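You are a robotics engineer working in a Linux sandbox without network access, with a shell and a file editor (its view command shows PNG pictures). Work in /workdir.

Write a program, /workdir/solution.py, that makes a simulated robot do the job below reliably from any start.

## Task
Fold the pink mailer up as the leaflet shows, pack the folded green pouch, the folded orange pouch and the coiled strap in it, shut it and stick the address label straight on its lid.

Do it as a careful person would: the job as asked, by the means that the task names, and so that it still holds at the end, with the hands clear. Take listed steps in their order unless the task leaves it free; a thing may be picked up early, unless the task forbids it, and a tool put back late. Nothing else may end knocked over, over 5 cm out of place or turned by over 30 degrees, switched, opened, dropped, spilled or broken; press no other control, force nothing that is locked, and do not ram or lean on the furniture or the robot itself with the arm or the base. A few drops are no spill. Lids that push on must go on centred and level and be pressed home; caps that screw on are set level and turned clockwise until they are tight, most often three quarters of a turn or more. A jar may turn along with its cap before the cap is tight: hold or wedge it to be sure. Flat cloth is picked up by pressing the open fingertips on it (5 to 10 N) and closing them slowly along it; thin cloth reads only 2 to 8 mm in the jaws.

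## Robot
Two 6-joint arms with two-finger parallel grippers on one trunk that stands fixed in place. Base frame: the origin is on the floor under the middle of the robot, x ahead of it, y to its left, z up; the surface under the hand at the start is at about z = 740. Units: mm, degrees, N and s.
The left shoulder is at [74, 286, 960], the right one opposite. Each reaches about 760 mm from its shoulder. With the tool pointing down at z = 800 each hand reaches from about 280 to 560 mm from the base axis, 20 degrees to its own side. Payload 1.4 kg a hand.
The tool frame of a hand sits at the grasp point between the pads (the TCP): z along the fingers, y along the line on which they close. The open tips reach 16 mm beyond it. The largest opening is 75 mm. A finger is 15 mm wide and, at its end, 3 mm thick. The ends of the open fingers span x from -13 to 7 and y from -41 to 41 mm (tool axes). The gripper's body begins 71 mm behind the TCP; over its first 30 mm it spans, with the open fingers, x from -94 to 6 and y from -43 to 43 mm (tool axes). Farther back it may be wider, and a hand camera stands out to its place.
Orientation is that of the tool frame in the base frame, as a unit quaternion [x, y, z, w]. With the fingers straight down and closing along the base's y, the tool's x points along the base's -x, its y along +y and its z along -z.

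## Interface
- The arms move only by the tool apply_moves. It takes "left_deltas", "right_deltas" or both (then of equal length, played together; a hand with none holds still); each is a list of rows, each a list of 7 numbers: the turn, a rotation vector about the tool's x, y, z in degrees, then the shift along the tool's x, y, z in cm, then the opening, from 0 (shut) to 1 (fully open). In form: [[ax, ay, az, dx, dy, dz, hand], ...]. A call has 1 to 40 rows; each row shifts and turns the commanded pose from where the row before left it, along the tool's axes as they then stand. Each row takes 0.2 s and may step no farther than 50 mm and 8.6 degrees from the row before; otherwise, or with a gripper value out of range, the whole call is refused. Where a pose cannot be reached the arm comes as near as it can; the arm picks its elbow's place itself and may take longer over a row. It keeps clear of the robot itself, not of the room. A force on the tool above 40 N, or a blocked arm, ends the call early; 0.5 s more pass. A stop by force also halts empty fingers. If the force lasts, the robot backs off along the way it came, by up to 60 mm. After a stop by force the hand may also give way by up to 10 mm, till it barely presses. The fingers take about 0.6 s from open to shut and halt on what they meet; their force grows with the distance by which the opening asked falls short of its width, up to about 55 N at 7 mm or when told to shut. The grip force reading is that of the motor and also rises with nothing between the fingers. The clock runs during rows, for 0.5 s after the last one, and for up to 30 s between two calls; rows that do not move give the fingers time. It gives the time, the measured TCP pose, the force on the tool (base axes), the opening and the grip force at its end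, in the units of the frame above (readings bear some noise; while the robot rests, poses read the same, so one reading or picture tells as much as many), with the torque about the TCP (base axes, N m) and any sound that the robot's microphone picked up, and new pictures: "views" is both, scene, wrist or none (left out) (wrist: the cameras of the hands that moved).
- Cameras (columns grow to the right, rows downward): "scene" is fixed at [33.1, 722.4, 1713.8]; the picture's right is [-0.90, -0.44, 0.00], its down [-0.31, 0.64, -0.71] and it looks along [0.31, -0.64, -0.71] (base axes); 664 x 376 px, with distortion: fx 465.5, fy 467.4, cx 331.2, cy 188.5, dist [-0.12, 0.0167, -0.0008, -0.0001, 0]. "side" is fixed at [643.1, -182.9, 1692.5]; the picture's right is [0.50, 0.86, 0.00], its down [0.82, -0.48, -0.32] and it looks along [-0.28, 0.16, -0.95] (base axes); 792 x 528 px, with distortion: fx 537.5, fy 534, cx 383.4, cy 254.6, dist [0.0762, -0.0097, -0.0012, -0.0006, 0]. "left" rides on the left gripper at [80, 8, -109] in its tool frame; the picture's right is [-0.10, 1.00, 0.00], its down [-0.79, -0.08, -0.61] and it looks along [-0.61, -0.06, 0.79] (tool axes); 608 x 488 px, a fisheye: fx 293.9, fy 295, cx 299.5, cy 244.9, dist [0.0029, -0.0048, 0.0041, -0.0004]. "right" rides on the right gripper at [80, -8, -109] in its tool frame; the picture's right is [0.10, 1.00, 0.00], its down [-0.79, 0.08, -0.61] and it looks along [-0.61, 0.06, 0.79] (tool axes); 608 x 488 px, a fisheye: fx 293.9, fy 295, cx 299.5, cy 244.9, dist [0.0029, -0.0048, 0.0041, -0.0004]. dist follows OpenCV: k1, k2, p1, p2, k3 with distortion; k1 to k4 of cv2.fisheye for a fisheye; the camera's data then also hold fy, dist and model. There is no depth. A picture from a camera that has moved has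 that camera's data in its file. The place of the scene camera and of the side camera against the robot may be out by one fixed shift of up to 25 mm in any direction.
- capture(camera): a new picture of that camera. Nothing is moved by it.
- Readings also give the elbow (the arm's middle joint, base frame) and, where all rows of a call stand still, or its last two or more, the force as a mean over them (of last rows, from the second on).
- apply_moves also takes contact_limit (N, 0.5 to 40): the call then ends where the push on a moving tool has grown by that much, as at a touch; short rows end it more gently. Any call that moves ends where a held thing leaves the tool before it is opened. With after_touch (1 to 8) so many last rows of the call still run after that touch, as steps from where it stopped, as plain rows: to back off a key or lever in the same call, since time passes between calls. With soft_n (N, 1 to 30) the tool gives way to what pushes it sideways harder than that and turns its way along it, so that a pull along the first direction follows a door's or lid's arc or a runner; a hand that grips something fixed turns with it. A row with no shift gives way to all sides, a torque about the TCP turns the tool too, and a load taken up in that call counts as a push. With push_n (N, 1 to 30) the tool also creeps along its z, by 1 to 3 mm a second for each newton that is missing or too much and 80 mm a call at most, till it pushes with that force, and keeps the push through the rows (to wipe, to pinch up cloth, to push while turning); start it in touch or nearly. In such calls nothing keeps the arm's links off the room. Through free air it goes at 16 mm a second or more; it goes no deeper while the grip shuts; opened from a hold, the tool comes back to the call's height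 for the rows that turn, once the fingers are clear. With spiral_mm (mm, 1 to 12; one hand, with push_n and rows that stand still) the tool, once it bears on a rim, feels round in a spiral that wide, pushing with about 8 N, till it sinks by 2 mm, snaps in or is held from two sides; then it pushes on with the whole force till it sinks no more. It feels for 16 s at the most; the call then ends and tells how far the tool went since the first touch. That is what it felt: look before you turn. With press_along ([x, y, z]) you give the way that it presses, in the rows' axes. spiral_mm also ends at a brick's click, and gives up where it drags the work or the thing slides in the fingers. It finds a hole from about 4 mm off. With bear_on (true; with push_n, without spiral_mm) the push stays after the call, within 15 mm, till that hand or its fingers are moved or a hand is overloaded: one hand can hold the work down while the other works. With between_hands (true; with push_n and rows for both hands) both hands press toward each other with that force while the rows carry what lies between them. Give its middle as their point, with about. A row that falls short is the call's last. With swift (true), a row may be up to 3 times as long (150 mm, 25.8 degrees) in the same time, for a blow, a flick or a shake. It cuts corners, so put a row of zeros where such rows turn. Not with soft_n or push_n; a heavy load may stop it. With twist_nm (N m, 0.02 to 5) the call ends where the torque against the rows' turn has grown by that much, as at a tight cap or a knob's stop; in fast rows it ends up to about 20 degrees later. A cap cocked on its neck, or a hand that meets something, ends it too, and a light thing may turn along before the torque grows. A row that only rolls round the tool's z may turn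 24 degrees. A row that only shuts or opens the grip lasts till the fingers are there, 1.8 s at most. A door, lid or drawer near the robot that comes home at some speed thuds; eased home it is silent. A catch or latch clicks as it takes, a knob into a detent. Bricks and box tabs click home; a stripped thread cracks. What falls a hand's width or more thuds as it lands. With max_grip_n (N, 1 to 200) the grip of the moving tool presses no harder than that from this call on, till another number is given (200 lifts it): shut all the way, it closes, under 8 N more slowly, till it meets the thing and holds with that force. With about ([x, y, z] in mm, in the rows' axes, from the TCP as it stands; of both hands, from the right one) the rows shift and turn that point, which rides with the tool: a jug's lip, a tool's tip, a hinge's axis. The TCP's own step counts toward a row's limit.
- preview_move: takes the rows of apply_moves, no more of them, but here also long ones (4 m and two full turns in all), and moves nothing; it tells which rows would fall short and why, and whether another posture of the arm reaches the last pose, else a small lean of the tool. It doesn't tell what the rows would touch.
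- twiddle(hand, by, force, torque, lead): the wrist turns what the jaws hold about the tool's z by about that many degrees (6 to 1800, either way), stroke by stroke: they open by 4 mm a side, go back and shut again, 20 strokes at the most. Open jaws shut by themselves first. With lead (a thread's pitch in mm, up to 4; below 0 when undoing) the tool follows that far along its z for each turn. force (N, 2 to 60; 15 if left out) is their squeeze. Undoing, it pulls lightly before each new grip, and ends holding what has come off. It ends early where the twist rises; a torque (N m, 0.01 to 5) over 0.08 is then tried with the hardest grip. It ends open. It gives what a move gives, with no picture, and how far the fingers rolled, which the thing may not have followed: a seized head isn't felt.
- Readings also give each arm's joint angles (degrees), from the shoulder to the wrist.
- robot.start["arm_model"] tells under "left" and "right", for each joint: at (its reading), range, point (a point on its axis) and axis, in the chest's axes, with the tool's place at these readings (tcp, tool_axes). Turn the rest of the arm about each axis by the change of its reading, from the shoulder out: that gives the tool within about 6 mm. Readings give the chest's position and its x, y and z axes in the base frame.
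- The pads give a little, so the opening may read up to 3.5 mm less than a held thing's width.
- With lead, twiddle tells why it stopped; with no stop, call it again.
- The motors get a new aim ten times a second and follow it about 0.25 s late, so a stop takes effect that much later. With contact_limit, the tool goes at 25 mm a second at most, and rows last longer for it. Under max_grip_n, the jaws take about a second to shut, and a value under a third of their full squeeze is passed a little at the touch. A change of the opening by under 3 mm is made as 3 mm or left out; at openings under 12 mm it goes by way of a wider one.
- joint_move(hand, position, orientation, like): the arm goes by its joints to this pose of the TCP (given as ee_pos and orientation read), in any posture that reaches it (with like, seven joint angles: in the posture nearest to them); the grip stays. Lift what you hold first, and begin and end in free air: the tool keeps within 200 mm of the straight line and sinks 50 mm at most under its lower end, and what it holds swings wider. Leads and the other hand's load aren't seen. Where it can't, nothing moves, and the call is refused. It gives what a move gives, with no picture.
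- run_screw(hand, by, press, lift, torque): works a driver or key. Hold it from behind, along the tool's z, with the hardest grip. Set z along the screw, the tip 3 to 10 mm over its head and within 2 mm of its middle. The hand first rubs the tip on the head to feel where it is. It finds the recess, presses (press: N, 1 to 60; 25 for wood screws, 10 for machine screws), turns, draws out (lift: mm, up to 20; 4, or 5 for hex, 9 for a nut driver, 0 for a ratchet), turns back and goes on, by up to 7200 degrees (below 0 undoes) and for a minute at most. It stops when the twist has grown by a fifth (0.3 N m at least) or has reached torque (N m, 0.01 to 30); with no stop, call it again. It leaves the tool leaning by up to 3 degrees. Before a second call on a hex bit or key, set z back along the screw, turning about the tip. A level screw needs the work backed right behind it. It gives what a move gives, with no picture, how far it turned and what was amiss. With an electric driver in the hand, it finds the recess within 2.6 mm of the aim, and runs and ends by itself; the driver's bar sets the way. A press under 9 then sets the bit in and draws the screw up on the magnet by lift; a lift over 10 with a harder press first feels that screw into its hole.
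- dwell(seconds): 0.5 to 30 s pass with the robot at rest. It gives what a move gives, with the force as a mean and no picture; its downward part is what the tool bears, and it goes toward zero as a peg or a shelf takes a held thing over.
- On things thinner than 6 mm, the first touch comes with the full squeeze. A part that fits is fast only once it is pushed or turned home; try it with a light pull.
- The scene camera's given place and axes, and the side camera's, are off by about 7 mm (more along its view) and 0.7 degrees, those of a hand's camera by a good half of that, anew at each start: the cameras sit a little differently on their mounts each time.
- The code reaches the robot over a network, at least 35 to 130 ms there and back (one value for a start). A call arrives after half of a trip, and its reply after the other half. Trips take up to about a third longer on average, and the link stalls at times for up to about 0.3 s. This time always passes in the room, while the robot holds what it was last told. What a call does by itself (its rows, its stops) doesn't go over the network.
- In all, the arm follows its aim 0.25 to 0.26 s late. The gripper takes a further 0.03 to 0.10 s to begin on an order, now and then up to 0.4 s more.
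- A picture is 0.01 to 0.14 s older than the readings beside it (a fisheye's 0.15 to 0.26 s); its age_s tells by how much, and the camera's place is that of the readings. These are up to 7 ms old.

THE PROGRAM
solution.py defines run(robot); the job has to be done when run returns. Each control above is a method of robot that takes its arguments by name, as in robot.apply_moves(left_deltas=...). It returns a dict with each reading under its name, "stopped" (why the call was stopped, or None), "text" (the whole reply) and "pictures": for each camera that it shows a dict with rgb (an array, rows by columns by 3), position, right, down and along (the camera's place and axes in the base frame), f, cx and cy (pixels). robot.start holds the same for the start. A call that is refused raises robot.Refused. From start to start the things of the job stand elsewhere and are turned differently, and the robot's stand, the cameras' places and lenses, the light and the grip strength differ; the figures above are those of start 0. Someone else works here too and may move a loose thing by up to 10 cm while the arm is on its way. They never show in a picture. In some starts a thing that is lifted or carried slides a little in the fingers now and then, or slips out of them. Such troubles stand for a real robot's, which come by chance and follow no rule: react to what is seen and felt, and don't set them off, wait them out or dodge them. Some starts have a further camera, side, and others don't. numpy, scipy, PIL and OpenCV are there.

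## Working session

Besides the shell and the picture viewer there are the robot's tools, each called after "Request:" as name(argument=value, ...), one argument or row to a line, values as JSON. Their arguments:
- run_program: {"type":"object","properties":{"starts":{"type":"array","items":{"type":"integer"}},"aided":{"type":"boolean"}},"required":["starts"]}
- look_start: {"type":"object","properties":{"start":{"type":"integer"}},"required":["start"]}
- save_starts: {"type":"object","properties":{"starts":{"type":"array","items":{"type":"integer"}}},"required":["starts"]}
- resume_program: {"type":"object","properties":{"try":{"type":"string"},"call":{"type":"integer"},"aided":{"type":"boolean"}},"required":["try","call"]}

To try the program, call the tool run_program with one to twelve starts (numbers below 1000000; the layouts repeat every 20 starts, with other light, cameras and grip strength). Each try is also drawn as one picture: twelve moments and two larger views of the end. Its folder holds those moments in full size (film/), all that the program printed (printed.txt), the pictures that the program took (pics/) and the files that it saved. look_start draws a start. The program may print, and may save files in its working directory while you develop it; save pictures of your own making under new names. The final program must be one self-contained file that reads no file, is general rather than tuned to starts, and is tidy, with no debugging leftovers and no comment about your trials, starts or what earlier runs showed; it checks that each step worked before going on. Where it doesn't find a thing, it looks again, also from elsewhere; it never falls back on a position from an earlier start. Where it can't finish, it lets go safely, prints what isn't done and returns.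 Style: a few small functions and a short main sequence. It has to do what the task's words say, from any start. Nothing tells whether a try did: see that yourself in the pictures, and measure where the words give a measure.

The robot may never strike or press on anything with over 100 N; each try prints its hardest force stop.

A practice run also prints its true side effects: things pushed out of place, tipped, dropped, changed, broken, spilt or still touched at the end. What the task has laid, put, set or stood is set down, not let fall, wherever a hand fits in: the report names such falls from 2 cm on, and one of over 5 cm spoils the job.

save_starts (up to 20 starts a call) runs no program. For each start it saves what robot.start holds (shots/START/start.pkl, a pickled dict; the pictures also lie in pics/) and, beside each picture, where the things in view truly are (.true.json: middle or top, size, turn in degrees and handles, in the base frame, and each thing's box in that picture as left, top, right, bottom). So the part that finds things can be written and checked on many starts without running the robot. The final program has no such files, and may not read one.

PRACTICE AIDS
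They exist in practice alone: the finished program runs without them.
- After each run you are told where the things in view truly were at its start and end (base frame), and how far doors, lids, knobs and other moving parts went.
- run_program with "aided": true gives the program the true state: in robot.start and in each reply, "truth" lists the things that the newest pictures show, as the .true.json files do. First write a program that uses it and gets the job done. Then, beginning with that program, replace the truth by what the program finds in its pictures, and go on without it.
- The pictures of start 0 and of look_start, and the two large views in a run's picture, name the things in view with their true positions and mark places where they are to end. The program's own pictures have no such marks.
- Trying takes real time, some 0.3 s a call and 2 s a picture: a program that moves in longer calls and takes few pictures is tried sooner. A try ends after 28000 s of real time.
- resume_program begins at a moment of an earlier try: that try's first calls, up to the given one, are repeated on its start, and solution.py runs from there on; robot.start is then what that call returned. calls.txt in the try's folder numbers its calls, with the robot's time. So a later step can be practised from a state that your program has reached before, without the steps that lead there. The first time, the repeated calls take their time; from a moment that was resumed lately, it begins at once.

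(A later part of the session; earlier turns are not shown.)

```bash
cd /workdir; cat src/e_fold.py
```

```text
# ---------------------------------------------------------------- holding the card

def hold(job, s, u, v, force=20, inward=8, forward=28, camera=NEAR):
    """Press the card down on the table with the shut fingertips."""
    def at(z, push=0):
        return job.way(s, (u, v, CARD + z), lean(inward, forward), camera, force=(0, 0, -push))
    job.travel(s, at(88))
    job.go(s, at(12))
    job.go(s, at(0), at(0, force), speed=30)


def release(job, s, height=88):
    job.go(s, unloaded(job.arms[s].goal), raised(job.arms[s].goal, height))


def grab(job, s):
    """Hold the tray down by its front wall."""
    def at(z, gap, push=0):
        return job.way(s, (56, -56.6, z), lean(40), OUT, gap, force=(0, 0, -push))
    job.travel(s, at(95, 30))
    job.go(s, at(42, 30))
    job.go(s, *[at(42, 0)] * 4, max_grip_n=200)
    if not 0.8 < job.gap(s) < 8:
        raise Trouble("the front wall is not between the fingers")
    job.go(s, at(42, 0, 12))


def ungrab(job, s):
    way = unloaded(job.arms[s].goal)
    job.go(s, way, way._replace(gap=36), withdrawn(way, 50)._replace(gap=36))


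def curl(job, s, point, toward, camera, tilt, force=23, grip=8, span=71, forward=0):
    """Lift a flap's edge: one finger presses beside its crease, the other grips the edge and tilts up."""
    for start, share in ((-3.5, 0.25), (-4.5, 0.1), (-6, 0)):
        def at(z, angle, gap, push=0):
            along = rot(toward, forward) @ (toward * polar(angle)[1] - Z * polar(angle)[0])
            return job.way(s, (*point, z), along, camera, gap, (0, 0, -push), -toward,
                           share=np.interp(angle, (start, start + 6), (share, 1)))
        job.travel(s, at(70 if start == -3.5 else 22, start, 75), max_grip_n=200)
        job.go(s, at(12, start, 75))
        job.go(s, at(CARD, start, 75), at(CARD, start, 75, force), speed=30)
        job.go(s, *[at(CARD, start, span - 2, force)._replace(gap=span - 11)] * 8, max_grip_n=grip)
        gap = job.gap(s)
        if gap > span - 9:
            job.go(s, *[at(CARD, a, gap, force)._replace(gap=span - 16) for a in np.linspace(start, tilt, 6)], spin=12)
            return
        job.go(s, unloaded(job.arms[s].goal))
    raise Trouble("the fingers slid over the card's edge")


def uncurl(job, s):
    way = job.arms[s].goal._replace(gap=75)
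    job.go(s, way._replace(load=way.load * 0.8), unloaded(way), raised(way, 60), max_grip_n=200)


def curl_side(job, s, tilt=35, forward=0):
    """Bend the end of a side up a little, so that a finger can get under it later."""
    near = np.clip(300 - job.box[0, 3], 0, 25)
    curl(job, s, (151, near - forward / 1.5), X, NEAR, tilt, grip=6, forward=forward - near / 3)
    job.wait(2, s)
    uncurl(job, s)
    job.look(s, {("inner", s): (0, 40)})


# ---------------------------------------------------------------- front and back walls

def wall_point(end, angle, radius, off=0):
    """(v, z) of a point this far from a wall's crease, and off its outer face."""
    v, z = WALL_FOOT + radius * polar(angle) + off * polar(angle - 90)
    return end * v, z


def wall_force(end, angle, force):
    return 0, end * force * polar(angle + 90)[0], force * polar(angle + 90)[1]


def felt_angle(job, end):
    """A wall's angle, from the fingertip that presses on it."""
    _, v, z = job.tip(RIGHT)
    return np.degrees(np.arctan2(z - WALL_FOOT[1], end * v - WALL_FOOT[0])) % 360 - 2 * end


def press_over(job, end, at):
    """Press a wall far past upright, harder and harder, so that it springs back to upright."""
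    name, angle = WALL[end], 138
    goal = 146 + 4 * sum((name, k) in job.done for k in range(3))
    for force in range(12, 30, 2):
        job.push(RIGHT, [at(angle + 2, force)] * 8, 20, 0)
        if apart(job.arms[RIGHT].true_pose(), job.arms[RIGHT].goal.pose)[0] > 24:
            raise Trouble(f"the finger slid off the {name} wall")
        angle = min(felt_angle(job, end), 156)
        if angle >= goal:
            break
    job.push(RIGHT, [at(angle, 9)], 40, 0)
    job.wait(2)
    job.done.add((name, (goal - 146) // 4))
    job.angles.update({name: 88, **{(name + " ear", s): -25 for s in job.arms}})


def walls_unsure(end):
    return {WALL[end]: (0, 130), **{(WALL[end] + " ear", s): (-50, 10) for s in (RIGHT, LEFT)}}


def back_way(job, angle, u, radius, leaning, bearing, force=0, off=0, steep=0):
    return job.way(RIGHT, (u, *wall_point(BACK, angle, radius, off)), slant(leaning, bearing),
                   force=wall_force(BACK, angle + steep, force))


def under_lid(job, angle):
    """The finger under the tuck, lifting the back wall and the lid as one."""
    return back_way(job, angle, np.interp(angle, (5, 25), (55, 48)), 198 - max(0, angle - 60) / 3, 62, 30 - angle / 3.2,
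                    min(angle / 15, 1.2), min(angle / 10, 5))


def beside_lid(job, angle):
    return [back_way(job, angle, u, radius, leaning, 30 - angle / 3.2, off=5) for u, radius, leaning in ((205, 150, 45), (150, 200, 62))]


def lift_back(job):
    """The left hand tips the back wall up by its ear; the right one gets under the tuck and lifts."""
    job.travel(RIGHT, back_way(job, 35, 190, 150, 45, 30))
    job.go(RIGHT, back_way(job, 8, 125, 195, 60, 30))
    curl(job, LEFT, (110, 48), Y, OUT, 5, span=66)
    job.go(RIGHT, back_way(job, 2, 100, 198, 62, 30), back_way(job, 3, 56, 198, 62, 30), speed=60)
    uncurl(job, LEFT)
    hold(job, LEFT, 50, max(-35, 245 - job.box[0, 3]), inward=25, forward=0, camera=OUT)
    job.go(RIGHT, *[under_lid(job, a) for a in range(5, 81, 5)], speed=100)
    job.wait(1)
    job.go(RIGHT, *[unloaded(under_lid(job, a)) for a in range(75, 24, -10)], *beside_lid(job, 28)[::-1], speed=120)
    release(job, LEFT)
    job.rest(LEFT)
    job.look(RIGHT, {"back": (0, 80)})


def bend_back(job):
    """Fold the back wall far over, with the left hand on the side that lies flat."""
    start, room = max(job.angles["back"] - 10, 10), job.box[0, 3] - 235
    hold(job, LEFT, 152, -15, inward=30, forward=0)
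    job.travel(RIGHT, beside_lid(job, start + 15)[0])
    job.go(RIGHT, beside_lid(job, start)[1], unloaded(under_lid(job, start)))
    job.go(RIGHT, *[under_lid(job, a) for a in np.arange(start + 5, 96, 5)], speed=100)

    def over(angle, radius, leaning, off):
        radius = max(48, min(radius, room / -polar(angle)[0]))
        return back_way(job, angle, 10, radius, leaning, 0, 250 / radius, off)

    job.push(RIGHT, [over(105, 175, 55, 5), over(120, 150, 48, 5), over(135, 130, 42, 5)], 100, 0.6)
    job.push(RIGHT, [over(136, 100, 38, 4), over(137, 70, 34, 3), over(138, 48, 30, 3)], 60, 0.6)
    press_over(job, BACK, lambda angle, force: back_way(job, angle, 10, 48, 30, 0, force, 2, 12))
    job.go(RIGHT, *[back_way(job, *step) for step in (
        (140, 10, 48, 30, 0, 5, 3), (125, 30, 50, 42, 0, 2, 7), (105, 50, 50, 52, 0, 1, 8), (80, 70, 50, 52, 0, 0, 10),
        (70, 120, 50, 52, 0, 0, 22), (70, 190, 80, 45, 10, 0, 22))], speed=80)
    release(job, LEFT)
    job.rest(LEFT)
    job.look(RIGHT, walls_unsure(BACK))


def shove(job, station):
    """Push the mailer forward by its back wall with both hands."""
    def both(*steps):
        forward = np.interp(job.box[0, 3], (260, 320), (20, 34))
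        return {s: [job.way(s, (78, v, z), lean(24, forward), OUT, frame=box) for v, z, box in steps] for s in job.arms}
    job.move(both((15, 90, job.box), (30, 16, job.box)))
    job.move(both(*[(56, 16, blend(job.box, station, t)) for t in np.linspace(0, 1, 4)]), 50)
    job.box = station
    job.move(both((25, 20, station), (10, 90, station)))
    job.rest(LEFT)
    job.look(RIGHT, {"back": (50, 110)})


def lift_front(job):
    """Curl the front wall's edge up, then lift it on with the pad of one finger."""
    def at(angle, radius, grip=0, force=0, forward=28, depth=0):
        v, z = wall_point(FRONT, angle, radius, 1.4)
        push = force * polar(angle + 90) - grip * polar(angle)
        return job.way(RIGHT, (65, v, z), lean(np.interp(angle, (10, 90), (5, 30)), forward), OUT,
                       np.interp(angle, (60, 100), (45, 25)), (0, -push[0], push[1]), -Y, depth)
    job.travel(RIGHT, job.way(RIGHT, (100, -60, 95), lean(0, 5), OUT, 75))
    curl(job, RIGHT, (55, -46), -Y, OUT, 15, force=22)
    job.wait(2)
    uncurl(job, RIGHT)
    job.go(RIGHT, at(60, 80, forward=10, depth=9), at(30, 78, depth=9), at(8, 70, depth=9))
    hold(job, LEFT, 50, 8, 22, 30, 16, OUT)
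    job.go(RIGHT, at(8, 60, depth=9), at(8, 60, 4, depth=9), speed=25)
    job.go(RIGHT, *[at(a, 60, np.interp(a, (20, 55), (4, 0)), min(3.8, (a - 8) / 4), depth=9) for a in (12, 20, 30, 40, 50, 60)], speed=30)
    job.go(RIGHT, *[at(a, 51, 0, 4.5, 30 - (a - 60) / 8) for a in (70, 80, 90, 100)], speed=30)
    job.go(RIGHT, *[at(a, 51, 0, force, 25) for a, force in ((90, 2), (70, 0), (45, 0))], at(45, 80, forward=15), at(75, 110, forward=15), speed=60)
    release(job, LEFT)
    job.rest(LEFT)
    job.look(RIGHT, {"front": (0, 80)})


def front_way(job, s, angle, force=0, radius=48, off=2.5, steep=0, u=45, inward=32):
    along = lean(np.interp(angle, (45, 90), (20, inward)), np.interp(angle, (45, 90, 140), (24, 36, 26)))
    return job.way(s, (u, *wall_point(FRONT, angle, radius, off)), along, OUT, force=wall_force(FRONT, angle + steep, force))


def bend_front(job):
    """Fold the front wall far over, with the left hand on the base."""
    def at(*arguments, **options):
        return front_way(job, RIGHT, *arguments, **options)
    start = min(job.angles["front"], 70)
    hold(job, LEFT, 40, 30, 17, 34, 20, OUT)
    job.travel(RIGHT, at(75, 0, 105, 14))
    job.go(RIGHT, at(start + 5, 0, 85, 16), at(start, 0, 52, 12))
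    job.push(RIGHT, [at(a, min((a - start - 8) / 11, 5), 52, steep=np.interp(a, (70, 100), (0, 15)))
                     for a in np.linspace(start + 10, 135, 9)], share=1.2)
    press_over(job, FRONT, lambda angle, force: at(angle, force, off=1.5, steep=15))
    job.go(RIGHT, at(140, 5), at(120, 2), at(100), at(80), at(70), at(70, 0, 100, 10), speed=60)
    release(job, LEFT)
    job.rest(LEFT)
    job.look(RIGHT, walls_unsure(FRONT))


def fold_walls(job):
    """Fold the back wall and the front wall up."""
    for s in job.arms:
        until(job, "curl a side", lambda: job.angles["inner", s] > 6, curl_side, s, tries=4)
    until(job, "lift the back wall", lambda: job.angles["back"] > 18, lift_back, tries=4)
    until(job, "fold the back wall", lambda: job.angles["back"] > 76, bend_back)
    until(job, "move the mailer up", lambda: job.box[0, 3] > job.stations[1][0, 3] - 22, shove, job.stations[1])
    until(job, "lift the front wall", lambda: job.angles["front"] > 22, lift_front, tries=4)
    until(job, "fold the front wall", lambda: job.angles["front"] > 78, bend_front)


# ---------------------------------------------------------------- ears and sides

def fold_ear(job, s, end):
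    name = (WALL[end] + " ear", s)
    wall = polar(min(job.angles[WALL[end]], 90) - 2)
    up, inward = np.r_[0, end * wall[0], wall[1]], np.r_[0, -end * wall[1], wall[0]]

    def at(angle, off=5, force=0, height=20, radius=None):
        c, n = polar(angle)
        radial, onward = c * X + n * inward, c * inward - n * X
        radius = radius or np.interp(angle, (-40, 10), (52, 38))
        point = np.array([92.4, end * WALL_FOOT[0], WALL_FOOT[1]]) + height * up + radius * radial - off * onward
        if end == BACK:
            return job.way(s, point, slant(48, np.interp(angle, (-30, 0, 70, 150), (10, 15, 45, 80))), force=force * onward)
        return job.way(s, point - np.interp(angle, (110, 150), (5, 0)) * onward,
                       slant(42, np.interp(angle, (-30, 0, 50), (15, 5, -2))), OUT, force=force * onward)

    start = np.clip(job.angles[name] - 4, -48, -15)
    job.travel(s, at(start, 14, height=95, radius=90))
    job.go(s, at(start, 16, height=30, radius=70), at(start, 16))
    job.go(s, *[at(a, 5, min(1.6, (a - start) / 15)) for a in np.linspace(start, 150, 19)], speed=70)
    job.wait(2, s)
    job.go(s, *[at(a) for a in (130, 105, 85, 65)], at(55, 15, height=80, radius=65), speed=90)
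    job.angles[name] = 86
    job.done.add(name)


def ears_in(job, s):
    return all((wall + " ear", s) in job.done and job.angles[wall + " ear", s] > 45 for wall in WALL.values())


def fold_ears(job, s):
    job.look(s, {(wall + " ear", s): (-50, 90) for wall in WALL.values()})
    hold(job, -s, 45, -5)
    for end in (BACK, FRONT):
        if job.angles[WALL[end] + " ear", s] < 45 or (WALL[end] + " ear", s) not in job.done:
            fold_ear(job, s, end)
    release(job, -s)
    job.rest(-s)
    job.look(s, {(wall + " ear", s): (-50, 90) for wall in WALL.values()})


def true_up_walls(job, s):
    """Push the back and the front wall to upright again; their creases keep them there."""
    def back(angle, off=8, u=120, radius=125, force=0):
        return job.way(s, (u, *wall_point(BACK, angle, radius, off)), slant(58, 0), force=wall_force(BACK, angle, force))

    def front(angle, force, radius, off):
        return front_way(job, s, angle, force, radius, off, u=70, inward=20)

    if job.angles["back"] < 88:
        start = job.angles["back"] - 5
        job.travel(s, back(100, 0, 195, 145))
        job.go(s, back(start, 12, 180), back(start, 12))
        job.go(s, back(start + 6), back(94, force=0.5), speed=60)
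        job.go(s, back(84), back(82, 12, 180), back(100, 0, 195, 145))
    if job.angles["front"] < 88:
        start = job.angles["front"] - 8
        job.travel(s, front(start, 0, 135, 10))
        job.go(s, front(start, 0, 45, 10))
        job.go(s, front(92, 1, 45, 2), speed=40)
        job.go(s, front(78, 0, 45, 10), front(78, 0, 135, 10))
    job.angles.update(back=max(job.angles["back"], 89), front=max(job.angles["front"], 88))


def side_names(s):
    return [(name, s) for name in ("outer", "top", "inner")]


def side_point(outer, inner, radius, off):
    """(u, z) of a point on a side's inner wall, this far from its crease and off its lower face."""
    return (95.7, 1.4) + 61.1 * polar(outer) + 6.8 * polar((outer + inner) / 2) + radius * polar(inner) + off * polar(inner - 90)


def prop_side(job, s):
    """Lift a side by its curled end with the pad of one finger, so that it stays half way up."""
    def at(outer, inner, grip=0, force=0, out=0, up=0):
        u, z = side_point(outer, inner, 59, 1.4)
        push = force * polar(inner + 90) - grip * polar(inner)
        return job.way(s, (u + out, -5, z + up), lean(20, 30), NEAR, 45, (push[0], 0, push[1]), X,
                       np.interp(inner, (8, 25, 70), (6, 9, 17)))
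    hold(job, -s, 15, -3, inward=10, forward=30)
    job.travel(s, at(0, 8, out=9, up=90))
    job.go(s, at(0, 8, out=9, up=15))
    job.go(s, at(0, 8, out=9), at(0, 8), at(0, 8, 3.5), speed=25)
    job.go(s, *[at(a, b, np.interp(a, (6, 28), (3.5, 0)), min(1.2, a / 5))
                for a, b in ((2, 12), (6, 20), (12, 30), (20, 42), (30, 54), (42, 67))], speed=25)
    job.go(s, *[at(a, a + 26, 0, 1.6) for a in (55, 68, 82)], speed=50)
    job.go(s, at(60, 78), at(42, 58), at(42, 58, out=8, up=45), speed=80)
    release(job, -s)
    job.rest(-s)
    job.look(s, dict(zip(side_names(s), ((0, 70), (0, 30), (0, 45)))))
    if job.angles["outer", s] < 10 and job.angles["top", s] + job.angles["inner", s] < 12:
        curl_side(job, s, 25, 30)


def raise_side(job, s):
    """Push a propped side on with the shut fingertips, till its outer wall stands."""
    def at(outer, inner, force=0, off=3):
        u, z = side_point(outer, inner, 40, off)
        return job.way(s, (u, 28, z), slant(56, 15 + outer / 3.5), force=force * np.insert(polar(inner + 90), 1, 0))
    outer, _, inner = np.cumsum([job.angles[name] for name in side_names(s)])
    job.travel(s, raised(at(outer, inner, off=55), 85))
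    job.go(s, at(outer, inner, off=30), at(outer, inner, off=12))
    job.go(s, *[at(a, b, force) for a, b, force in np.linspace((outer, inner, 1), (90, max(inner, 118), 2), 6)], speed=60)


def roll_side(job, s):
    """Fold a side up and roll it over the ears: one finger backs the outer wall, the other turns the inner one in."""
    def straddle(angle, radius, inward, forward, force=2.5):
        u, z = (95.7, 62.5) + 6.8 * polar((90 + angle) / 2) + radius * polar(angle) + 1.4 * polar(angle - 90)
        R = rot(Y, inward)
        return job.way(s, (u, 28, z), R @ rot(X, forward) @ -Z, R @ NEAR, min(75, (98 - u) / polar(inward)[0]),
                       force * np.insert(polar(angle + 90), 1, 0), -X)

    def jaws(z, gap, push=0):
        way = job.way(s, (97.5 - max(gap, 9) / 2, 30, z), lean(0, 47), gap=gap)
        return way._replace(load=wrench(way.pose, -push * Z, np.array([6, 0, -71])))

    chain, clicks = side_names(s), job.clicks
    until(job, "lift a side", lambda: job.angles["outer", s] > 28, prop_side, s, tries=4)
    hold(job, -s, 15, -3, inward=10, forward=30)
    true_up_walls(job, s)
    if job.angles["top", s] + job.angles["inner", s] < 65:
        raise_side(job, s)
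        job.angles.update(zip(chain, (90, 45, 45)))
        job.push(s, [straddle(120, 40, 50, 34, 2), straddle(140, 40, 48, 37), straddle(160, 40, 42, 40)], 40, 1, 25)
    else:
        swing = job.box @ hinge(np.array([s * 95.7, 0, 1.4]), s * Y, max(0, 92 - job.angles[chain[0]]) * 0.7) @ inv(job.box)
        way = straddle(160, 42, 36, 40, 0)
        way = Way(swing @ way.pose, 75, NO_LOAD)
        job.travel(s, withdrawn(way, 70))
        job.go(s, way, speed=60)
    job.push(s, [straddle(180, 38, 33, 43)], 40, 1, 25)
    job.push(s, [straddle(200, 41, 24, 45), straddle(220, 45, 12, 47), straddle(236, 48, 3, 47), jaws(17, 36, 1)], 30, 0, 20)
    holder = job.arms[-s].goal
    job.go(-s, holder._replace(load=wrench(holder.pose, -8 * Z)))
    job.go(s, *[jaws(17, gap) for gap in (32, 28, 24, 20, 17, 14, 10)], *[jaws(18, 0)] * 3, speed=20)
    if job.gap(s) < 11:
        job.go(s, jaws(17, 11), jaws(15, 11, 3), jaws(11, 11, 20), speed=15)
    job.go(s, jaws(17 if job.gap(s) > 11 else 12, 14), jaws(17, 30), withdrawn(jaws(17, 30), 75))
    if job.clicks - clicks < 2:
        seat_side(job, s)
    release(job, -s)
    job.rest(-s)
    if job.clicks > clicks:
        job.angles.update(dict.fromkeys(chain + [(wall + " ear", s) for wall in WALL.values()], 90), back=90, front=90)
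        job.fixed.update(chain + [(wall + " ear", s) for wall in WALL.values()])
        job.look(s)
    else:
        job.look(s, dict(zip(chain, ((0, 95), (0, 100), (0, 110)))))


def seat_side(job, s):
    """Press on top of a rolled side, to make its tabs click into their slots."""
    def at(z, push=0):
        return job.way(s, (91, 0, z), lean(5, 20), force=(0, 0, -push))
    job.go(s, at(110), at(78))
    job.go(s, at(64), at(64, 5), speed=20)
    if job.tip(s)[2] > 57:
        job.go(s, at(63.5, 20), speed=20)
    job.go(s, at(64), at(110))


def fold_sides(job):
    """Turn the four ears in, then fold both sides up and roll them over."""
    for s in (RIGHT, LEFT):
        until(job, "fold the ears in", lambda: ears_in(job, s), fold_ears, s)
    for s in (LEFT, RIGHT):
        until(job, "roll a side over", lambda: ("inner", s) in job.fixed, roll_side, s, tries=4)
    job.fixed.update(WALL.values())
    job.angles.update(back=90, front=90)
    job.done.add("tray")
```

```bash
cd /workdir; cat src/f_close.py
```

```text
# ---------------------------------------------------------------- the lid

def lid_frame(lid):
    return hinge(np.r_[0, LID_HINGE], X, lid)


def lid_point(lid, radius, off=0):
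    """(v, z) of a point on the lid, this far from its hinge and off its outer face."""
    return LID_HINGE + radius * polar(lid + 90) + off * polar(lid)


def tuck_point(lid, tuck, radius, off):
    return lid_point(lid, LID_LENGTH) + radius * polar(lid + tuck + 90) + off * polar(lid + tuck)


def fold_wing(job, s):
    def at(angle, off=5, force=0, radius=38):
        c, n = polar(angle)
        radial, onward = np.array([c, -n, 0]), np.array([-n, -c, 0])
        point = place(lid_frame(job.angles["lid"] + c * force * 4), np.r_[85, LID_HINGE] + 54 * Z + radius * radial - off * onward)
        along = slant(np.interp(angle, (0, 150), (52, 56)), np.interp(angle, (-20, 0, 70, 160), (0, 8, 45, 85)))
        return job.way(s, point, along, force=force * onward)
    grab(job, -s)
    job.travel(s, at(90, 90, radius=60))
    job.go(s, at(0, 16, radius=95), at(0, 16))
    job.push(s, [at(a, 5, min(2.8, a / 8)) for a in range(0, 161, 10)], 70)
    job.wait(2.5, s)
    job.push(s, [at(a) for a in (135, 110, 85, 65)] + [at(60, 30, radius=80)], 90, 1.2)
    job.angles["wing", s] = 93
    ungrab(job, -s)
    job.rest(-s)
    job.look(s, {("wing", s): (0, 110), "lid": (-25, 25)})


def drag(job, box):
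    """Slide the tray by the hand that holds its front wall."""
    way = unloaded(job.arms[LEFT].goal)
    moved = way._replace(pose=box @ inv(job.box) @ way.pose)
    job.go(LEFT, way, moved, moved._replace(load=wrench(moved.pose, -12 * Z)), speed=50, spin=15)
    job.box = box


def crease_tuck(job):
    """Pinch the tuck and turn it about its crease."""
    def at(tuck, lid, gap=0, moment=0, back=0):
        frame = lid_frame(job.angles["lid"] + lid) @ hinge(np.array([0, 56.6, 171.9]), X, tuck)
        way = job.way(RIGHT, place(frame, (58, 56.6, 203.9 + back)), frame[:3, :3] @ lean(20), OUT, gap, (0, moment / 0.11, 0))
        lever = (place(job.box @ frame, (58, 56.6, 171.9)) - place(way.pose, TIP)) / 1000
        return way._replace(load=way.load + np.r_[0, 0, 0, job.box[:3, 0] * moment + np.cross(lever, way.load[:3])])
    grab(job, LEFT)
    job.travel(RIGHT, job.way(RIGHT, (150, -20, 250), lean(20, 35), OUT, 60))
    job.go(RIGHT, at(45, -15, 60, back=75), at(25, -3, 60, back=45), at(20, 0, 60))
    job.go(RIGHT, *[at(20, 0)] * 5, max_grip_n=15)
    if job.gap(RIGHT) > 0.8:
        job.push(RIGHT, [at(tuck, lid, moment=0.19) for tuck, lid in ((40, -3), (65, -8), (88, -16), (108, -26))], 100, 1, 30)
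        job.wait(2)
        job.push(RIGHT, [at(85, -10, moment=0.08), at(65, -3), at(65, -3, 40), at(65, -3, 40, back=45)], 100, 1, 30)
    else:
        job.go(RIGHT, at(20, 0, 60), at(25, -3, 60, back=45), at(45, -15, 60, back=75))
    job.go(RIGHT, job.way(RIGHT, (140, -50, 230), lean(25, 35), OUT), max_grip_n=200)
    ungrab(job, LEFT)
    job.rest(LEFT)
    job.look(RIGHT, {"tuck": (0, 110), "lid": (-25, 25)})


def nose(job, lid, tuck, force, forward, off=2.5, radius=12, u=10, inward=18, gap=30, tilt=0):
    """The fingertip nearer the robot on the tuck's outer face."""
    R = rot(X, forward)
    return job.way(RIGHT, (u, *tuck_point(lid, tuck, radius, off)), R @ lean(inward), R @ OUT, gap,
                   -force * np.r_[0, polar(tilt)[::-1]], -Y)


def bend_tuck(job):
    """Press the tuck far over, so that it stays square to the lid."""
    def at(lid, tuck, force, off=3.5, radius=40):
        lid += lean_back
        return nose(job, lid, tuck, force, np.interp(lid + tuck, (60, 150), (25, 62)), off, radius, 35, 22, 0, 90 - lid - tuck)
    start, lean_back = job.angles["tuck"], job.angles["lid"] + 4
    grab(job, LEFT)
    if job.box[0, 3] < 405:
        drag(job, flat(420, job.box[1, 3], -90))
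    job.travel(RIGHT, job.way(RIGHT, (140, -40, 235), lean(25, 35), OUT))
    job.go(RIGHT, at(-4, start, 0, 30, 50), at(-4, start, 0, 12))
    job.push(RIGHT, [at(np.interp(a, (58, 80, 100, 150), (-4, 5, 3, -13)), a, min(4.6, (a - start) * 0.09))
                     for a in np.linspace(start, 155, 11)])
    job.wait(2.5)
    job.push(RIGHT, [at(-6, 130, 1), at(-4, 105, 0), at(-4, 85, 0), at(-4, 80, 0, 20)], 70)
    job.go(RIGHT, job.way(RIGHT, (140, -40, 215), lean(25, 35), OUT))
    ungrab(job, LEFT)
    job.rest(LEFT)
    job.look(RIGHT, {"tuck": (30, 120), "lid": (-25, 25)})
    job.done.add("tuck")


def shut_lid(job):
    """Lower the lid with one finger on it and one on the tuck, steer the tuck inside, and press the lid home."""
    def wedge(lid, tuck, on_lid, on_tuck, force, off=2.5):
        a, b = lid_point(lid, LID_LENGTH - on_lid, off), tuck_point(lid, tuck, on_tuck, off)
        R = rot(X, np.degrees(np.arctan2(*(a - b)[::-1])))
        return job.way(RIGHT, (10, *(a + b) / 2), R @ lean(18), R @ OUT, np.linalg.norm(a - b), (0, 0, -force))

    def top(lid, force, forward=-5, off=2.5):
        return job.way(RIGHT, (10, *lid_point(lid, LID_LENGTH - 30, off)), rot(X, forward) @ lean(18), OUT, 50, (0, 0, -force), Y)

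    lid, tuck = job.angles["lid"], job.angles["tuck"]
    if lid < 25:
        job.travel(RIGHT, job.way(RIGHT, (130, -10, 215), lean(20, 22), OUT, 30))
        job.go(RIGHT, nose(job, lid, tuck, 0, 22, 18))
        job.go(RIGHT, nose(job, lid, tuck, 0, 22), nose(job, lid + 3, tuck + 4, 5, 21, tilt=14),
               nose(job, max(10, lid + 8), tuck + 10, 5, 17, tilt=10), nose(job, max(20, lid + 10), tuck + 8, 4.3, 11, tilt=3), speed=30)
        job.go(RIGHT, nose(job, max(30, lid + 12), tuck + 5, 3.2, 5), wedge(42, tuck + 3, 20, 20, 2.4), wedge(50, tuck + 3, 20, 20, 2), speed=40)
    else:
        way = wedge(min(lid, 55), tuck, 34, 34, 0, 6)
        job.travel(RIGHT, withdrawn(way, 60))
        job.go(RIGHT, way, speed=60)
    job.go(RIGHT, wedge(50, tuck, 34, 34, 1, 4), wedge(50, tuck, 36, 36, 1.5), speed=30)
    job.go(RIGHT, wedge(52, 105, 36, 36, 1.8), wedge(54, 118, 36, 36, 1.8), speed=30)
    job.go(RIGHT, wedge(62, 118, 35, 33, 2.2), wedge(69, 114, 35, 29, 2.2), speed=30)
    job.go(RIGHT, wedge(72, 112, 35, 28, 3.2), wedge(77, 106, 33, 21, 3.4), speed=20)
    job.go(RIGHT, top(77, 3.2, 20), top(78, 3.2, 0), speed=20)
    job.go(RIGHT, top(84, 3.5), top(90, 4), speed=20)
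    job.go(RIGHT, top(90, 14), speed=30)
    job.wait(1.5)
    job.go(RIGHT, top(90, 0), top(90, 0, off=75))
    job.angles.update(lid=90, tuck=90)
    job.look(RIGHT, {"lid": (0, 92), "tuck": (30, 120)})


def close_mailer(job):
    """Fold the wings and the tuck in, and shut the lid."""
    for s in (LEFT, RIGHT):
        until(job, "fold a wing", lambda: job.angles["wing", s] > 78, fold_wing, s)
    until(job, "crease the tuck", lambda: job.angles["tuck"] > 35, crease_tuck)
    until(job, "fold the tuck", lambda: "tuck" in job.done and job.angles["tuck"] > 68, bend_tuck)
    until(job, "shut the lid", lambda: job.angles["lid"] > 85, shut_lid, tries=4)
    job.angles.update({"lid": 90, "tuck": 90, ("wing", RIGHT): 90, ("wing", LEFT): 90})
    job.fixed.update(CREASES)


# ---------------------------------------------------------------- the label

LABEL_PLACE = flat(19, 0, 0, 0)
LID_TOP = 63.0
Pinch = namedtuple("Pinch", "camera pitch turn")


def label_way(job, frame, pinch, v, z, gap=0):
    """The left hand at the near end of a label, one finger over it and one under."""
    R = rot(X, -pinch.pitch) @ rot(Z, pinch.turn)
    return job.way(LEFT, (0, v, z), R @ Y, R @ (pinch.camera * X), gap, frame=frame)


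def press_way(job, u, v, z, force=0, box=None):
    return job.way(RIGHT, (u, v, z), lean(35, -5), OUT, force=(0, 0, -force), frame=box)


def plan_label(job):
    """A pinch that reaches the label on its feeder, and a pose of the mailer in which it reaches the lid."""
    left, right = job.arms[LEFT], job.arms[RIGHT]
    pinches = [Pinch(*p) for p in block((1, -1), (32, 37, 42), (0, 10, -10, 20, -20))]
    pinches = [p for p in pinches if all(left.reaches(label_way(job, job.things["label"], p, v, z), 4) for v, z in ((-29, 75), (-50, 100)))]
    moves = block((0, 20, 40, 60, 80), (0, -8, -16, -24, -32, -40, 8, 16))

    def cost(option):
        pinch, (ahead, turn) = option
        return (pinch.pitch - 32) / 4 + abs(pinch.turn) / 4 + ahead / 30 + abs(turn) / 8 + (ahead > 0 or turn != 0)

    for pinch, (ahead, turn) in sorted(itertools.product(pinches, moves), key=cost):
        box = job.box @ flat(0, ahead + abs(turn) * 1.2, turn, 0)
        if (job.table.intrusion([(-110, 130, -60, 80)], box) == 0 and right.reaches(press_way(job, 25, 35, LID_TOP, box=box), 6)
                and all(left.reaches(label_way(job, box @ LABEL_PLACE, pinch, v, z), 7) for v, z in ((-15, 115), (-27, 68), (-50, 72)))):
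            return pinch, box
    raise Trouble("the label cannot be brought to the lid")


def push_mailer(job):
    """Push the shut mailer by its front wall with both hands, to where the label can be laid on it."""
    box = plan_label(job)[1]

    def both(*steps):
        return {s: [job.way(s, (78, v, z), lean(24, 18), OUT, frame=frame) for v, z, frame in steps] for s in job.arms}

    job.move(both((-78, 105, job.box), (-76, 28, job.box)))
    job.move(both(*[(-60, 28, blend(job.box, box, t)) for t in np.linspace(0, 1, 4)], (-57, 28, box)), 50, 15)
    job.box = box
    job.move(both((-76, 30, box), (-78, 105, box)))
    job.rest(LEFT)
    job.look(RIGHT)


def see_label(job):
    """Measure the label on its feeder from close above."""
    for _ in range(3):
        label = job.things["label"]
        toward = (job.arms[LEFT].points[0] - label[:3, 3]) * (1, 1, 0)
        ways = (job.way(LEFT, (back, 0, 165), lean(leaning), OUT, 75, frame=flat(*label[:2, 3], np.degrees(np.arctan2(toward[1], toward[0])) + 180 + turn))
                for turn in (0, -35, -70) for leaning, back in ((10, 10), (25, 55), (40, 100)))
        way = next((way for way in ways if job.arms[LEFT].reaches(way, 6)), None)
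        if way:
            job.travel(LEFT, way, max_grip_n=200)
            score, job.things["label"] = find_exactly("label", [job.view(LEFT)], label, 130)
            if score > 0.4 and apart(label, job.things["label"])[0] < 40:
                return
        if not way or score < 0.4:
            locate(job, "label")
    raise Trouble("the label is not seen clearly")


def take_label(job, pinch):
    """Pinch the end that hangs over the feeder and peel the label off."""
    def at(v, z, gap=0):
        return label_way(job, job.things["label"], pinch, v, z, gap)
    job.travel(LEFT, at(-45, 140, 24))
    job.go(LEFT, at(-52, 82, 24))
    job.go(LEFT, at(-45, 76, 24), at(-29, 75, 24), speed=40)
    job.go(LEFT, *[at(-29, 75)] * 5, max_grip_n=30)
    job.go(LEFT, at(-31, 90), at(-35, 115), speed=20)
    job.go(LEFT, at(-35, 150), speed=40)


def label_in_hand(job, pinch):
    """How the label hangs in the fingers over the lid, seen by the other hand, against how it should."""
    job.travel(RIGHT, job.way(RIGHT, (95, 45, 150), lean(12), OUT, 75))
    frame = job.box @ LABEL_PLACE @ pose(rot(X, -pinch.pitch - 4), (0, -15, 125)) @ flat(0, 29, 0, -LOOKS["label"].height)
    score, seen = find("label", [job.view(RIGHT)], frame, 24, 1.5, np.arange(-30, 31, 1.5), 1)
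    if score < 0.3:
        raise Trouble("the label is not in the fingers")
    return inv(frame) @ seen


def stick_label(job):
    """Lay the label on the lid far end first, hold it there while the fingers let go, and press it on."""
    see_label(job)
    pinch, _ = plan_label(job)
    take_label(job, pinch)
    frame = job.box @ LABEL_PLACE

    def at(v, z, gap=0):
        return label_way(job, frame, pinch, v, z, gap)

    job.travel(RIGHT, job.way(RIGHT, (170, 45, 150), lean(12), OUT, 75))
    job.travel(LEFT, at(-15, 150))
    job.go(LEFT, at(-15, 125))
    slip = label_in_hand(job, pinch)
    frame = frame @ inv(flat(slip[0, 3], np.clip(slip[1, 3], -6, 6), yaw_of(slip), 0))
    job.go(RIGHT, press_way(job, 130, 40, 110))
    job.go(LEFT, at(-15, 108), speed=60)
    job.go(LEFT, at(-15, 101 + (pinch.pitch - 32)), at(-21, 88), at(-26, 76), at(-27, 68), speed=20)
    job.done.add("label laid")
    job.go(RIGHT, press_way(job, 25, 25, 90), press_way(job, 25, 25, 70))
    job.go(RIGHT, press_way(job, 25, 25, 61), press_way(job, 25, 25, 61, 8), speed=30)
    job.go(LEFT, at(-26, 70, 8), at(-25, 72, 12), at(-25, 72, 12), at(-52, 72, 12), speed=20)
    job.go(LEFT, at(-45, 125, 12))
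    job.rest(LEFT)
    for u, v in ((0, 30), (38, 30), (19, 0), (0, -30), (38, -30)):
        job.go(RIGHT, raised(job.arms[RIGHT].goal, 0), raised(job.arms[RIGHT].goal, 12), press_way(job, u, v, 72),
               press_way(job, u, v, 62), press_way(job, u, v, 61, 7), speed=45)
    release(job, RIGHT, 70)
    job.look(RIGHT)


def label_is_on(job):
    """Whether the label is seen lying straight on the lid."""
    if "label laid" not in job.done:
        return False
    job.travel(RIGHT, job.way(RIGHT, (50, 0, 140), lean(15), OUT, 75))
    plane = job.box @ LABEL_PLACE @ pose(p=(0, 0, LID_TOP - LOOKS["label"].height))
    score, seen = find("label", [job.view(RIGHT)], plane, 30, 1.5, np.arange(-30, 31, 1.5), 1)
    job.rest(RIGHT)
    if score < 0.3 or abs(yaw_of(inv(plane) @ seen)) > 10:
        raise Trouble("the label does not lie straight on the lid")
    return True


def label_mailer(job):
    """Stick the address label on the lid."""
    until(job, "bring the mailer within reach", lambda: apart(plan_label(job)[1], job.box)[0] < 1, push_mailer)
    until(job, "stick the label on", lambda: label_is_on(job), stick_label)


def pack(job):
    """Pack the green pouch, the orange pouch and the strap."""
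    for name in ITEMS:
        until(job, f"pack the {name}", lambda: name in job.done, pack_item, name, tries=4)


STAGES = (survey, make_room, fold_walls, fold_sides, pack, close_mailer, label_mailer)


def run(robot):
    cv2.setNumThreads(1)
    job, left = Job(robot), list(STAGES)
    try:
        while left:
            left[0](job)
            left.pop(0)
        print("The mailer is folded, packed, shut and labelled.")
    except Trouble as trouble:
        print(f"Stopped: {trouble}. Not done: {', '.join(stage.__name__.replace('_', ' ') for stage in left)}.")
        try:
            job.let_go()
        except Trouble as further:
            print(f"The hands could not be drawn back fully: {further}.")
```

```bash
cd /workdir; cat src/devtail.py; cat tmp/lg.sh tmp/tr.sh tmp/env.py tmp/sub.py
```

```text
import functools, glob, os, pickle, sys, time, traceback, types

np.set_printoptions(precision=1, suppress=True, linewidth=250)
LOG, TRACE = open("log.txt", "w", buffering=1), open("trace.txt", "w", buffering=1)
D = types.SimpleNamespace(calls=0, truth={}, fresh={}, depth=0, job=None, stage=0, last={}, shown={})
TRUE_NAMES = {"green pouch": "folded green pouch", "orange pouch": "folded orange pouch", "strap": "coiled strap", "label": "address label", "mailer": "pink mailer"}


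def log(*a):
    line = f"{D.calls:3d} {D.job.reading['time_s']:5.0f} " + " " * D.depth + " ".join(map(str, a))
    print(line, file=LOG); print(line, file=TRACE)


def tname(n):
    n = n.replace('pink mailer ', ''); s = 1 if n.startswith('right ') else -1 if n.startswith('left ') else 0
    if s:
        n = n.split(' ', 1)[1]
        return ({'outer wall': 'outer', 'wall top': 'top', 'inner wall': 'inner', 'lid wing': 'wing'}.get(n, n), s)
    return {'front wall': 'front', 'back wall': 'back', 'tuck flap': 'tuck'}.get(n, n)


def short(k):
    if isinstance(k, tuple):
        return "RL"[k[1] < 0] + {'outer': 'out', 'inner': 'inn', 'front ear': 'fe', 'back ear': 'be'}.get(k[0], k[0])
    return k


def true_angles(T):
    return {tname(n): t['now'] for n, t in T.items() if 'now' in t and tname(n) in FLAT}


def true_frame(name):
    t = D.truth.get(TRUE_NAMES[name])
    return t and flat(*t['centre'][:2], t['yaw'])


def xyy(T):
    return f"({T[0,3]:.0f},{T[1,3]:.0f},{yaw_of(T):.0f})"


def state():
    job, A, fresh = D.job, true_angles(D.truth), true_angles(D.fresh)
    M = true_frame("mailer")
    text = xyy(job.box) + (" err" + xyy(inv(M) @ job.box) if M is not None else "")
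    for k in CREASES:
        e, t = job.angles[k], fresh.get(k)
        now = (round(e / 3), None if t is None else round(t / 3))
        if (abs(e) > 1 or t and abs(t) > 1) and (D.shown.get(k) != now) and not (k in job.fixed and (t is None or abs(t - e) < 5)):
            text += f" {short(k)}={e:.0f}" + ("" if t is None or abs(t - e) < 3 else f"[{t:.0f}]")
        D.shown[k] = now
    return text


def wrap(owner, name):
    def deco(f):
        old = owner[name] if isinstance(owner, dict) else getattr(owner, name)
        new = functools.wraps(old)(lambda *a, **k: f(old, *a, **k))
        owner.__setitem__(name, new) if isinstance(owner, dict) else setattr(owner, name, new)
    return deco


def caller():
    names = [f"{f.name}:{f.lineno}" for f in traceback.extract_stack() if f.name not in ("caller", "<lambda>", "_", "call", "play", "move", "go", "push", "step_log")]
    return ">".join(names[-2:]) if names[-1].split(":")[0] in ("travel", "wait", "hold", "release", "curl", "uncurl", "grab", "ungrab") else names[-1]


@wrap(Job, "call")
def _(old, job, control, **k):
    D.calls += 1
    try:
        r = old(job, control, **k)
    except Trouble:
        D.calls -= 1
        raise
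    D.fresh = {t['name']: t for t in r.get('truth') or []}
    D.truth.update(D.fresh)
    extra = [l[:230] for l in r['text'].split('\n') if l and not l.startswith(('time_s', 'left_', 'right_', 'chest', 'left joints allow', 'right joints allow', 'stops so far'))]
    if extra and control == "apply_moves":
        log("..", caller(), extra)
    if control == "apply_moves" and job.box is not None:
        text = f"{D.calls:3d} {r['time_s']:5.0f}      > {caller()}"
        for s, arm in job.arms.items():
            if arm.name + "_deltas" in k:
                T, G = inv(job.box) @ arm.true_pose(), inv(job.box) @ arm.goal.pose
                text += (f" | {arm.name[0]} {place(T, TIP).round()} e{(place(T, TIP) - place(G, TIP)).round()} {apart(T, G)[1]:.0f}d"
                         f" F{(job.box[:3, :3].T @ r[arm.name + '_ft_force']).round()} g{r[arm.name + '_finger_gap']}")
        now = {short(k): round(a) for k, a in true_angles(D.fresh).items()}
        m = D.fresh.get("pink mailer")
        if m:
            now["box"] = (round(m['centre'][0]), round(m['centre'][1]), round(m['yaw']), round(m['tilt']))
        text += " | " + " ".join(f"{k}={v}" for k, v in now.items() if D.last.get(k, 0) != v)
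        D.last.update(now)
        print(text.replace(". ", " ").replace(".]", "]").replace("  ", " "), file=TRACE)
    return r


def keep(view, tag):
    job = D.job
    picture = {k: v for k, v in view.picture.items() if k != "rgb"}
    cv2.imwrite(f"v{D.calls:03d}_{tag}.jpg", view.picture["rgb"][..., ::-1], [cv2.IMWRITE_JPEG_QUALITY, 95, cv2.IMWRITE_JPEG_SAMPLING_FACTOR, cv2.IMWRITE_JPEG_SAMPLING_FACTOR_444])
    pickle.dump(dict(picture=picture, camera=view.camera, clear=np.packbits(view.clear), box=job.box, angles=job.angles, fixed=job.fixed,
                     truth=D.truth, things=job.things, where=caller()), open(f"v{D.calls:03d}_{tag}.pkl", "wb"))


@wrap(Job, "view")
def _(old, job, s):
    view = old(job, s)
    keep(view, job.arms[s].name)
    return view


@wrap(Job, "look")
def _(old, job, *a, **k):
    old(job, *a, **k)
    log("look", state())


@wrap(Job, "let_go")
def _(old, job):
    for name, view in zip(("scene", "side"), job.fixed_views()):
        keep(view, name)
    old(job)


@wrap(globals(), "fit_outline")
def _(old, *a):
    out = old(*a)
    (log if out[4] < 0.7 or out[3] < 61 else lambda *a: print(*a, file=TRACE))("fit", out[3], round(out[4], 2), xyy(out[1]))
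    return out


@wrap(globals(), "solve_errors")
def _(old, job, sightings):
    out = old(job, sightings)
    log("solve", out[-11:], state(), *[(arm.camera @ inv(arm.mount))[:3, 3] for arm in job.arms.values()])
    return out


@wrap(globals(), "find")
def _(old, name, views, plane, radius, step, *a):
    score, T = old(name, views, plane, radius, step, *a)
    M = true_frame(name)
    D.found = f"{name} {score:.2f} {xyy(T)}" + ("" if M is None else " err" + xyy(inv(M) @ T))
    if radius > 10:
        (log if name in ("mailer", "label") or radius > 200 or score < 0.45 else lambda *a: print(*a, file=TRACE))("find", D.found)
    else:
        print("fine", D.found, file=TRACE)
    return score, T


@wrap(globals(), "choose_stations")
def _(old, job):
    old(job)
    log("stations", *map(xyy, job.stations))


@wrap(globals(), "pick")
def _(old, *a):
    frame, grip = old(*a)
    log("picked", D.found, xyy(frame), tuple(grip), D.job.gap(RIGHT))
    return frame, grip


def save():
    robot, D.job.robot = D.job.robot, None
    D.job.reading = {k: v for k, v in D.job.reading.items() if k != "pictures"}
    pickle.dump((D.job, D.stage, D.truth), open(f"state{D.calls:03d}.pkl", "wb"))
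    D.job.robot = robot


def step_log(old, job, *a, **k):
    if D.depth == 0:
        save()
    log(old.__name__.upper(), *[x for x in a if isinstance(x, (int, str))])
    D.depth += 1
    try:
        return old(job, *a, **k)
    except Trouble as trouble:
        log("TROUBLE", trouble)
        raise
    finally:
        D.depth -= 1


for _name in DEV_STEPS if "DEV_STEPS" in globals() else """calibrate set_aside slide_blank curl_side lift_back bend_back shove lift_front bend_front fold_ears prop_side roll_side seat_side
        pack_item fold_wing crease_tuck bend_tuck shut_lid push_mailer stick_label""".split():
    if _name in globals():
        wrap(globals(), _name)(step_log)


def staged(k, stage):
    @functools.wraps(stage)
    def go(job):
        D.stage = k
        save()
        if stage.__name__ == STOP:
            raise Trouble("dev stop")
        stage(job)
    return go


_module = sys.modules["sol"] = types.ModuleType("sol")
_module.__dict__.update(globals())
for _class in (Job, Arm, View, Table, Way):
    _class.__module__ = "sol"
STAGES = tuple(staged(k, stage) for k, stage in enumerate(STAGES))
_run, _Job = run, Job


def run(robot):
    global Job, STAGES
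    start = int(re.search(r"start(\d+)", os.getcwd()).group(1))
    if "arm_model" in robot.start and robot.start["time_s"] < 0.05:
        pickle.dump(robot.start, open("start.pkl", "wb"))
        D.job = _Job(robot)
        D.truth.update({t['name']: t for t in robot.start.get('truth') or []})
    else:
        folder, D.calls = RESUME[start]
        D.job, D.stage, D.truth = pickle.load(open(f"/workdir/runs/{folder}_start{start}/state{D.calls:03d}.pkl", "rb"))
        first = pickle.load(open(f"/workdir/runs/{folder}_start{start}/start.pkl", "rb"))
        pickle.dump(first, open("start.pkl", "wb"))
        robot.start["pictures"] = first["pictures"]
        D.job.robot, STAGES = robot, STAGES[D.stage:]
    Job = lambda robot: D.job
    t0 = time.process_time()
    try:
        _run(robot)
    except Exception:
        log(traceback.format_exc())
        print("CRASH", traceback.format_exc()[-300:])
    log("END cpu", round(time.process_time() - t0), state() if D.job.box is not None else "")
#!/bin/bash
# lg.sh run from S... : condensed logs
R=$1; F=$2; shift; shift
for S in "$@"; do echo "== $S"; awk -v a=$F '$1+0>=a || $1 !~ /^[0-9]+$/' /workdir/runs/${R}_start$S/log.txt | grep -v "find .*pouch 0.[5-9]\|find strap 0.[5-9]\|find label 0.[5-9]\|CALIBRATE\|find mailer 0.[5-9]" | sed -E 's/ +/ /g; s/ \(the readings are from after the stop\)//; s/; the commanded pose is now the measured one//; s/, approached as far as the arm can: row [0-9]+//; s/ \(1 is at the shoulder\)//; s/(solve \[[^]]*\]).*/\1/; s/^ //' | awk '{ if ($3 ~ /^[A-Z_]+$/ && $3!="END" && $3!="TROUBLE") {printf "%s", (p?"\n":""); p=1; printf "%s", $0} else if (p && $3=="look") {$1="";$2="";$3=""; print " ->" $0; p=0} else {if (p) print ""; p=0; print}} END{print ""}' | sed -E 's/ +/ /g' | cut -c1-${W:-200};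 done
#!/bin/bash
# tr.sh run start from to
awk -v a=$3 -v b=$4 '$1+0>=a && $1+0<=b && $1 ~ /^[0-9]+$/' /workdir/runs/$1_start$2/trace.txt | sed -E 's/ +/ /g; s/\[ /[/g; s/ \]/]/g; s/-0([] ])/0\1/g; s/ > caller:[0-9]+//' | cut -c1-${W:-210}
import sys,os,pickle,glob,json,types,time
sys.path.insert(0,'/workdir/tmp'); from mont import mont
os.chdir('/workdir'); _src=''.join(open(f).read() for f in sorted(glob.glob('src/[a-f]_*.py')))
exec(compile(_src,'main','exec'))
np.set_printoptions(precision=1,suppress=True,linewidth=200)
_m=sys.modules['sol']=types.ModuleType('sol'); _m.__dict__.update(globals())
def xyy(T): return f"({T[0,3]:.0f},{T[1,3]:.0f},{yaw_of(T):.0f})"
def state(run,S,call=None):
    f=sorted(glob.glob(f'runs/{run:03d}_start{S}/state*.pkl'))[-1] if call is None else f'runs/{run:03d}_start{S}/state{call:03d}.pkl'
    return pickle.load(open(f,'rb'))
def loadview(f):
    d=pickle.load(open(f[:-4]+'.pkl','rb')); p=dict(d['picture'],rgb=cv2.imread(f[:-4]+'.jpg')[...,::-1].copy()); v=View(p,d['camera'])
    v.clear=np.unpackbits(d['clear'])[:v.clear.size].reshape(v.clear.shape); return v,d
def overlay(v,box,ang,cam=None):
    im=v.picture['rgb'][...,::-1].copy(); im[v.clear==0]=im[v.clear==0]//4*3; c0=v.camera
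    if cam is not None: v.camera=cam
    ch,px,n,b=outline_points(v,box,ang); v.camera=c0
    for p in px+n*b[:,None]: cv2.circle(im,tuple(np.int32(p*16)),20,(0,255,0),-1,cv2.LINE_AA,4)
    return im
def surveyed(run,S):
    fs=sorted(glob.glob(f'runs/{run:03d}_start{S}/state*.pkl')); job=pickle.load(open(fs[2],'rb'))[0]; n=int(fs[2][-7:-4])
    V=[loadview(f)[0] for f in sorted(glob.glob(f'runs/{run:03d}_start{S}/v*.jpg')) if 41<int(f.split('/v')[-1][:3])<=n]
    job.table=Table(V+[v for v,_ in job.views],job.box,job.things); return job
def sub(f,a,b,n=1):
    f=f if '/' in f else '/workdir/src/'+{x[0]:x for x in ('a_base.py','b_vision.py','c_job.py','d_place.py','e_fold.py','f_close.py')}.get(f,f)
    s=open(f).read(); assert s.count(a)>=1,(f,a); assert n==0 or s.count(a)==1,('many',f,a); open(f,'w').write(s.replace(a,b))
```

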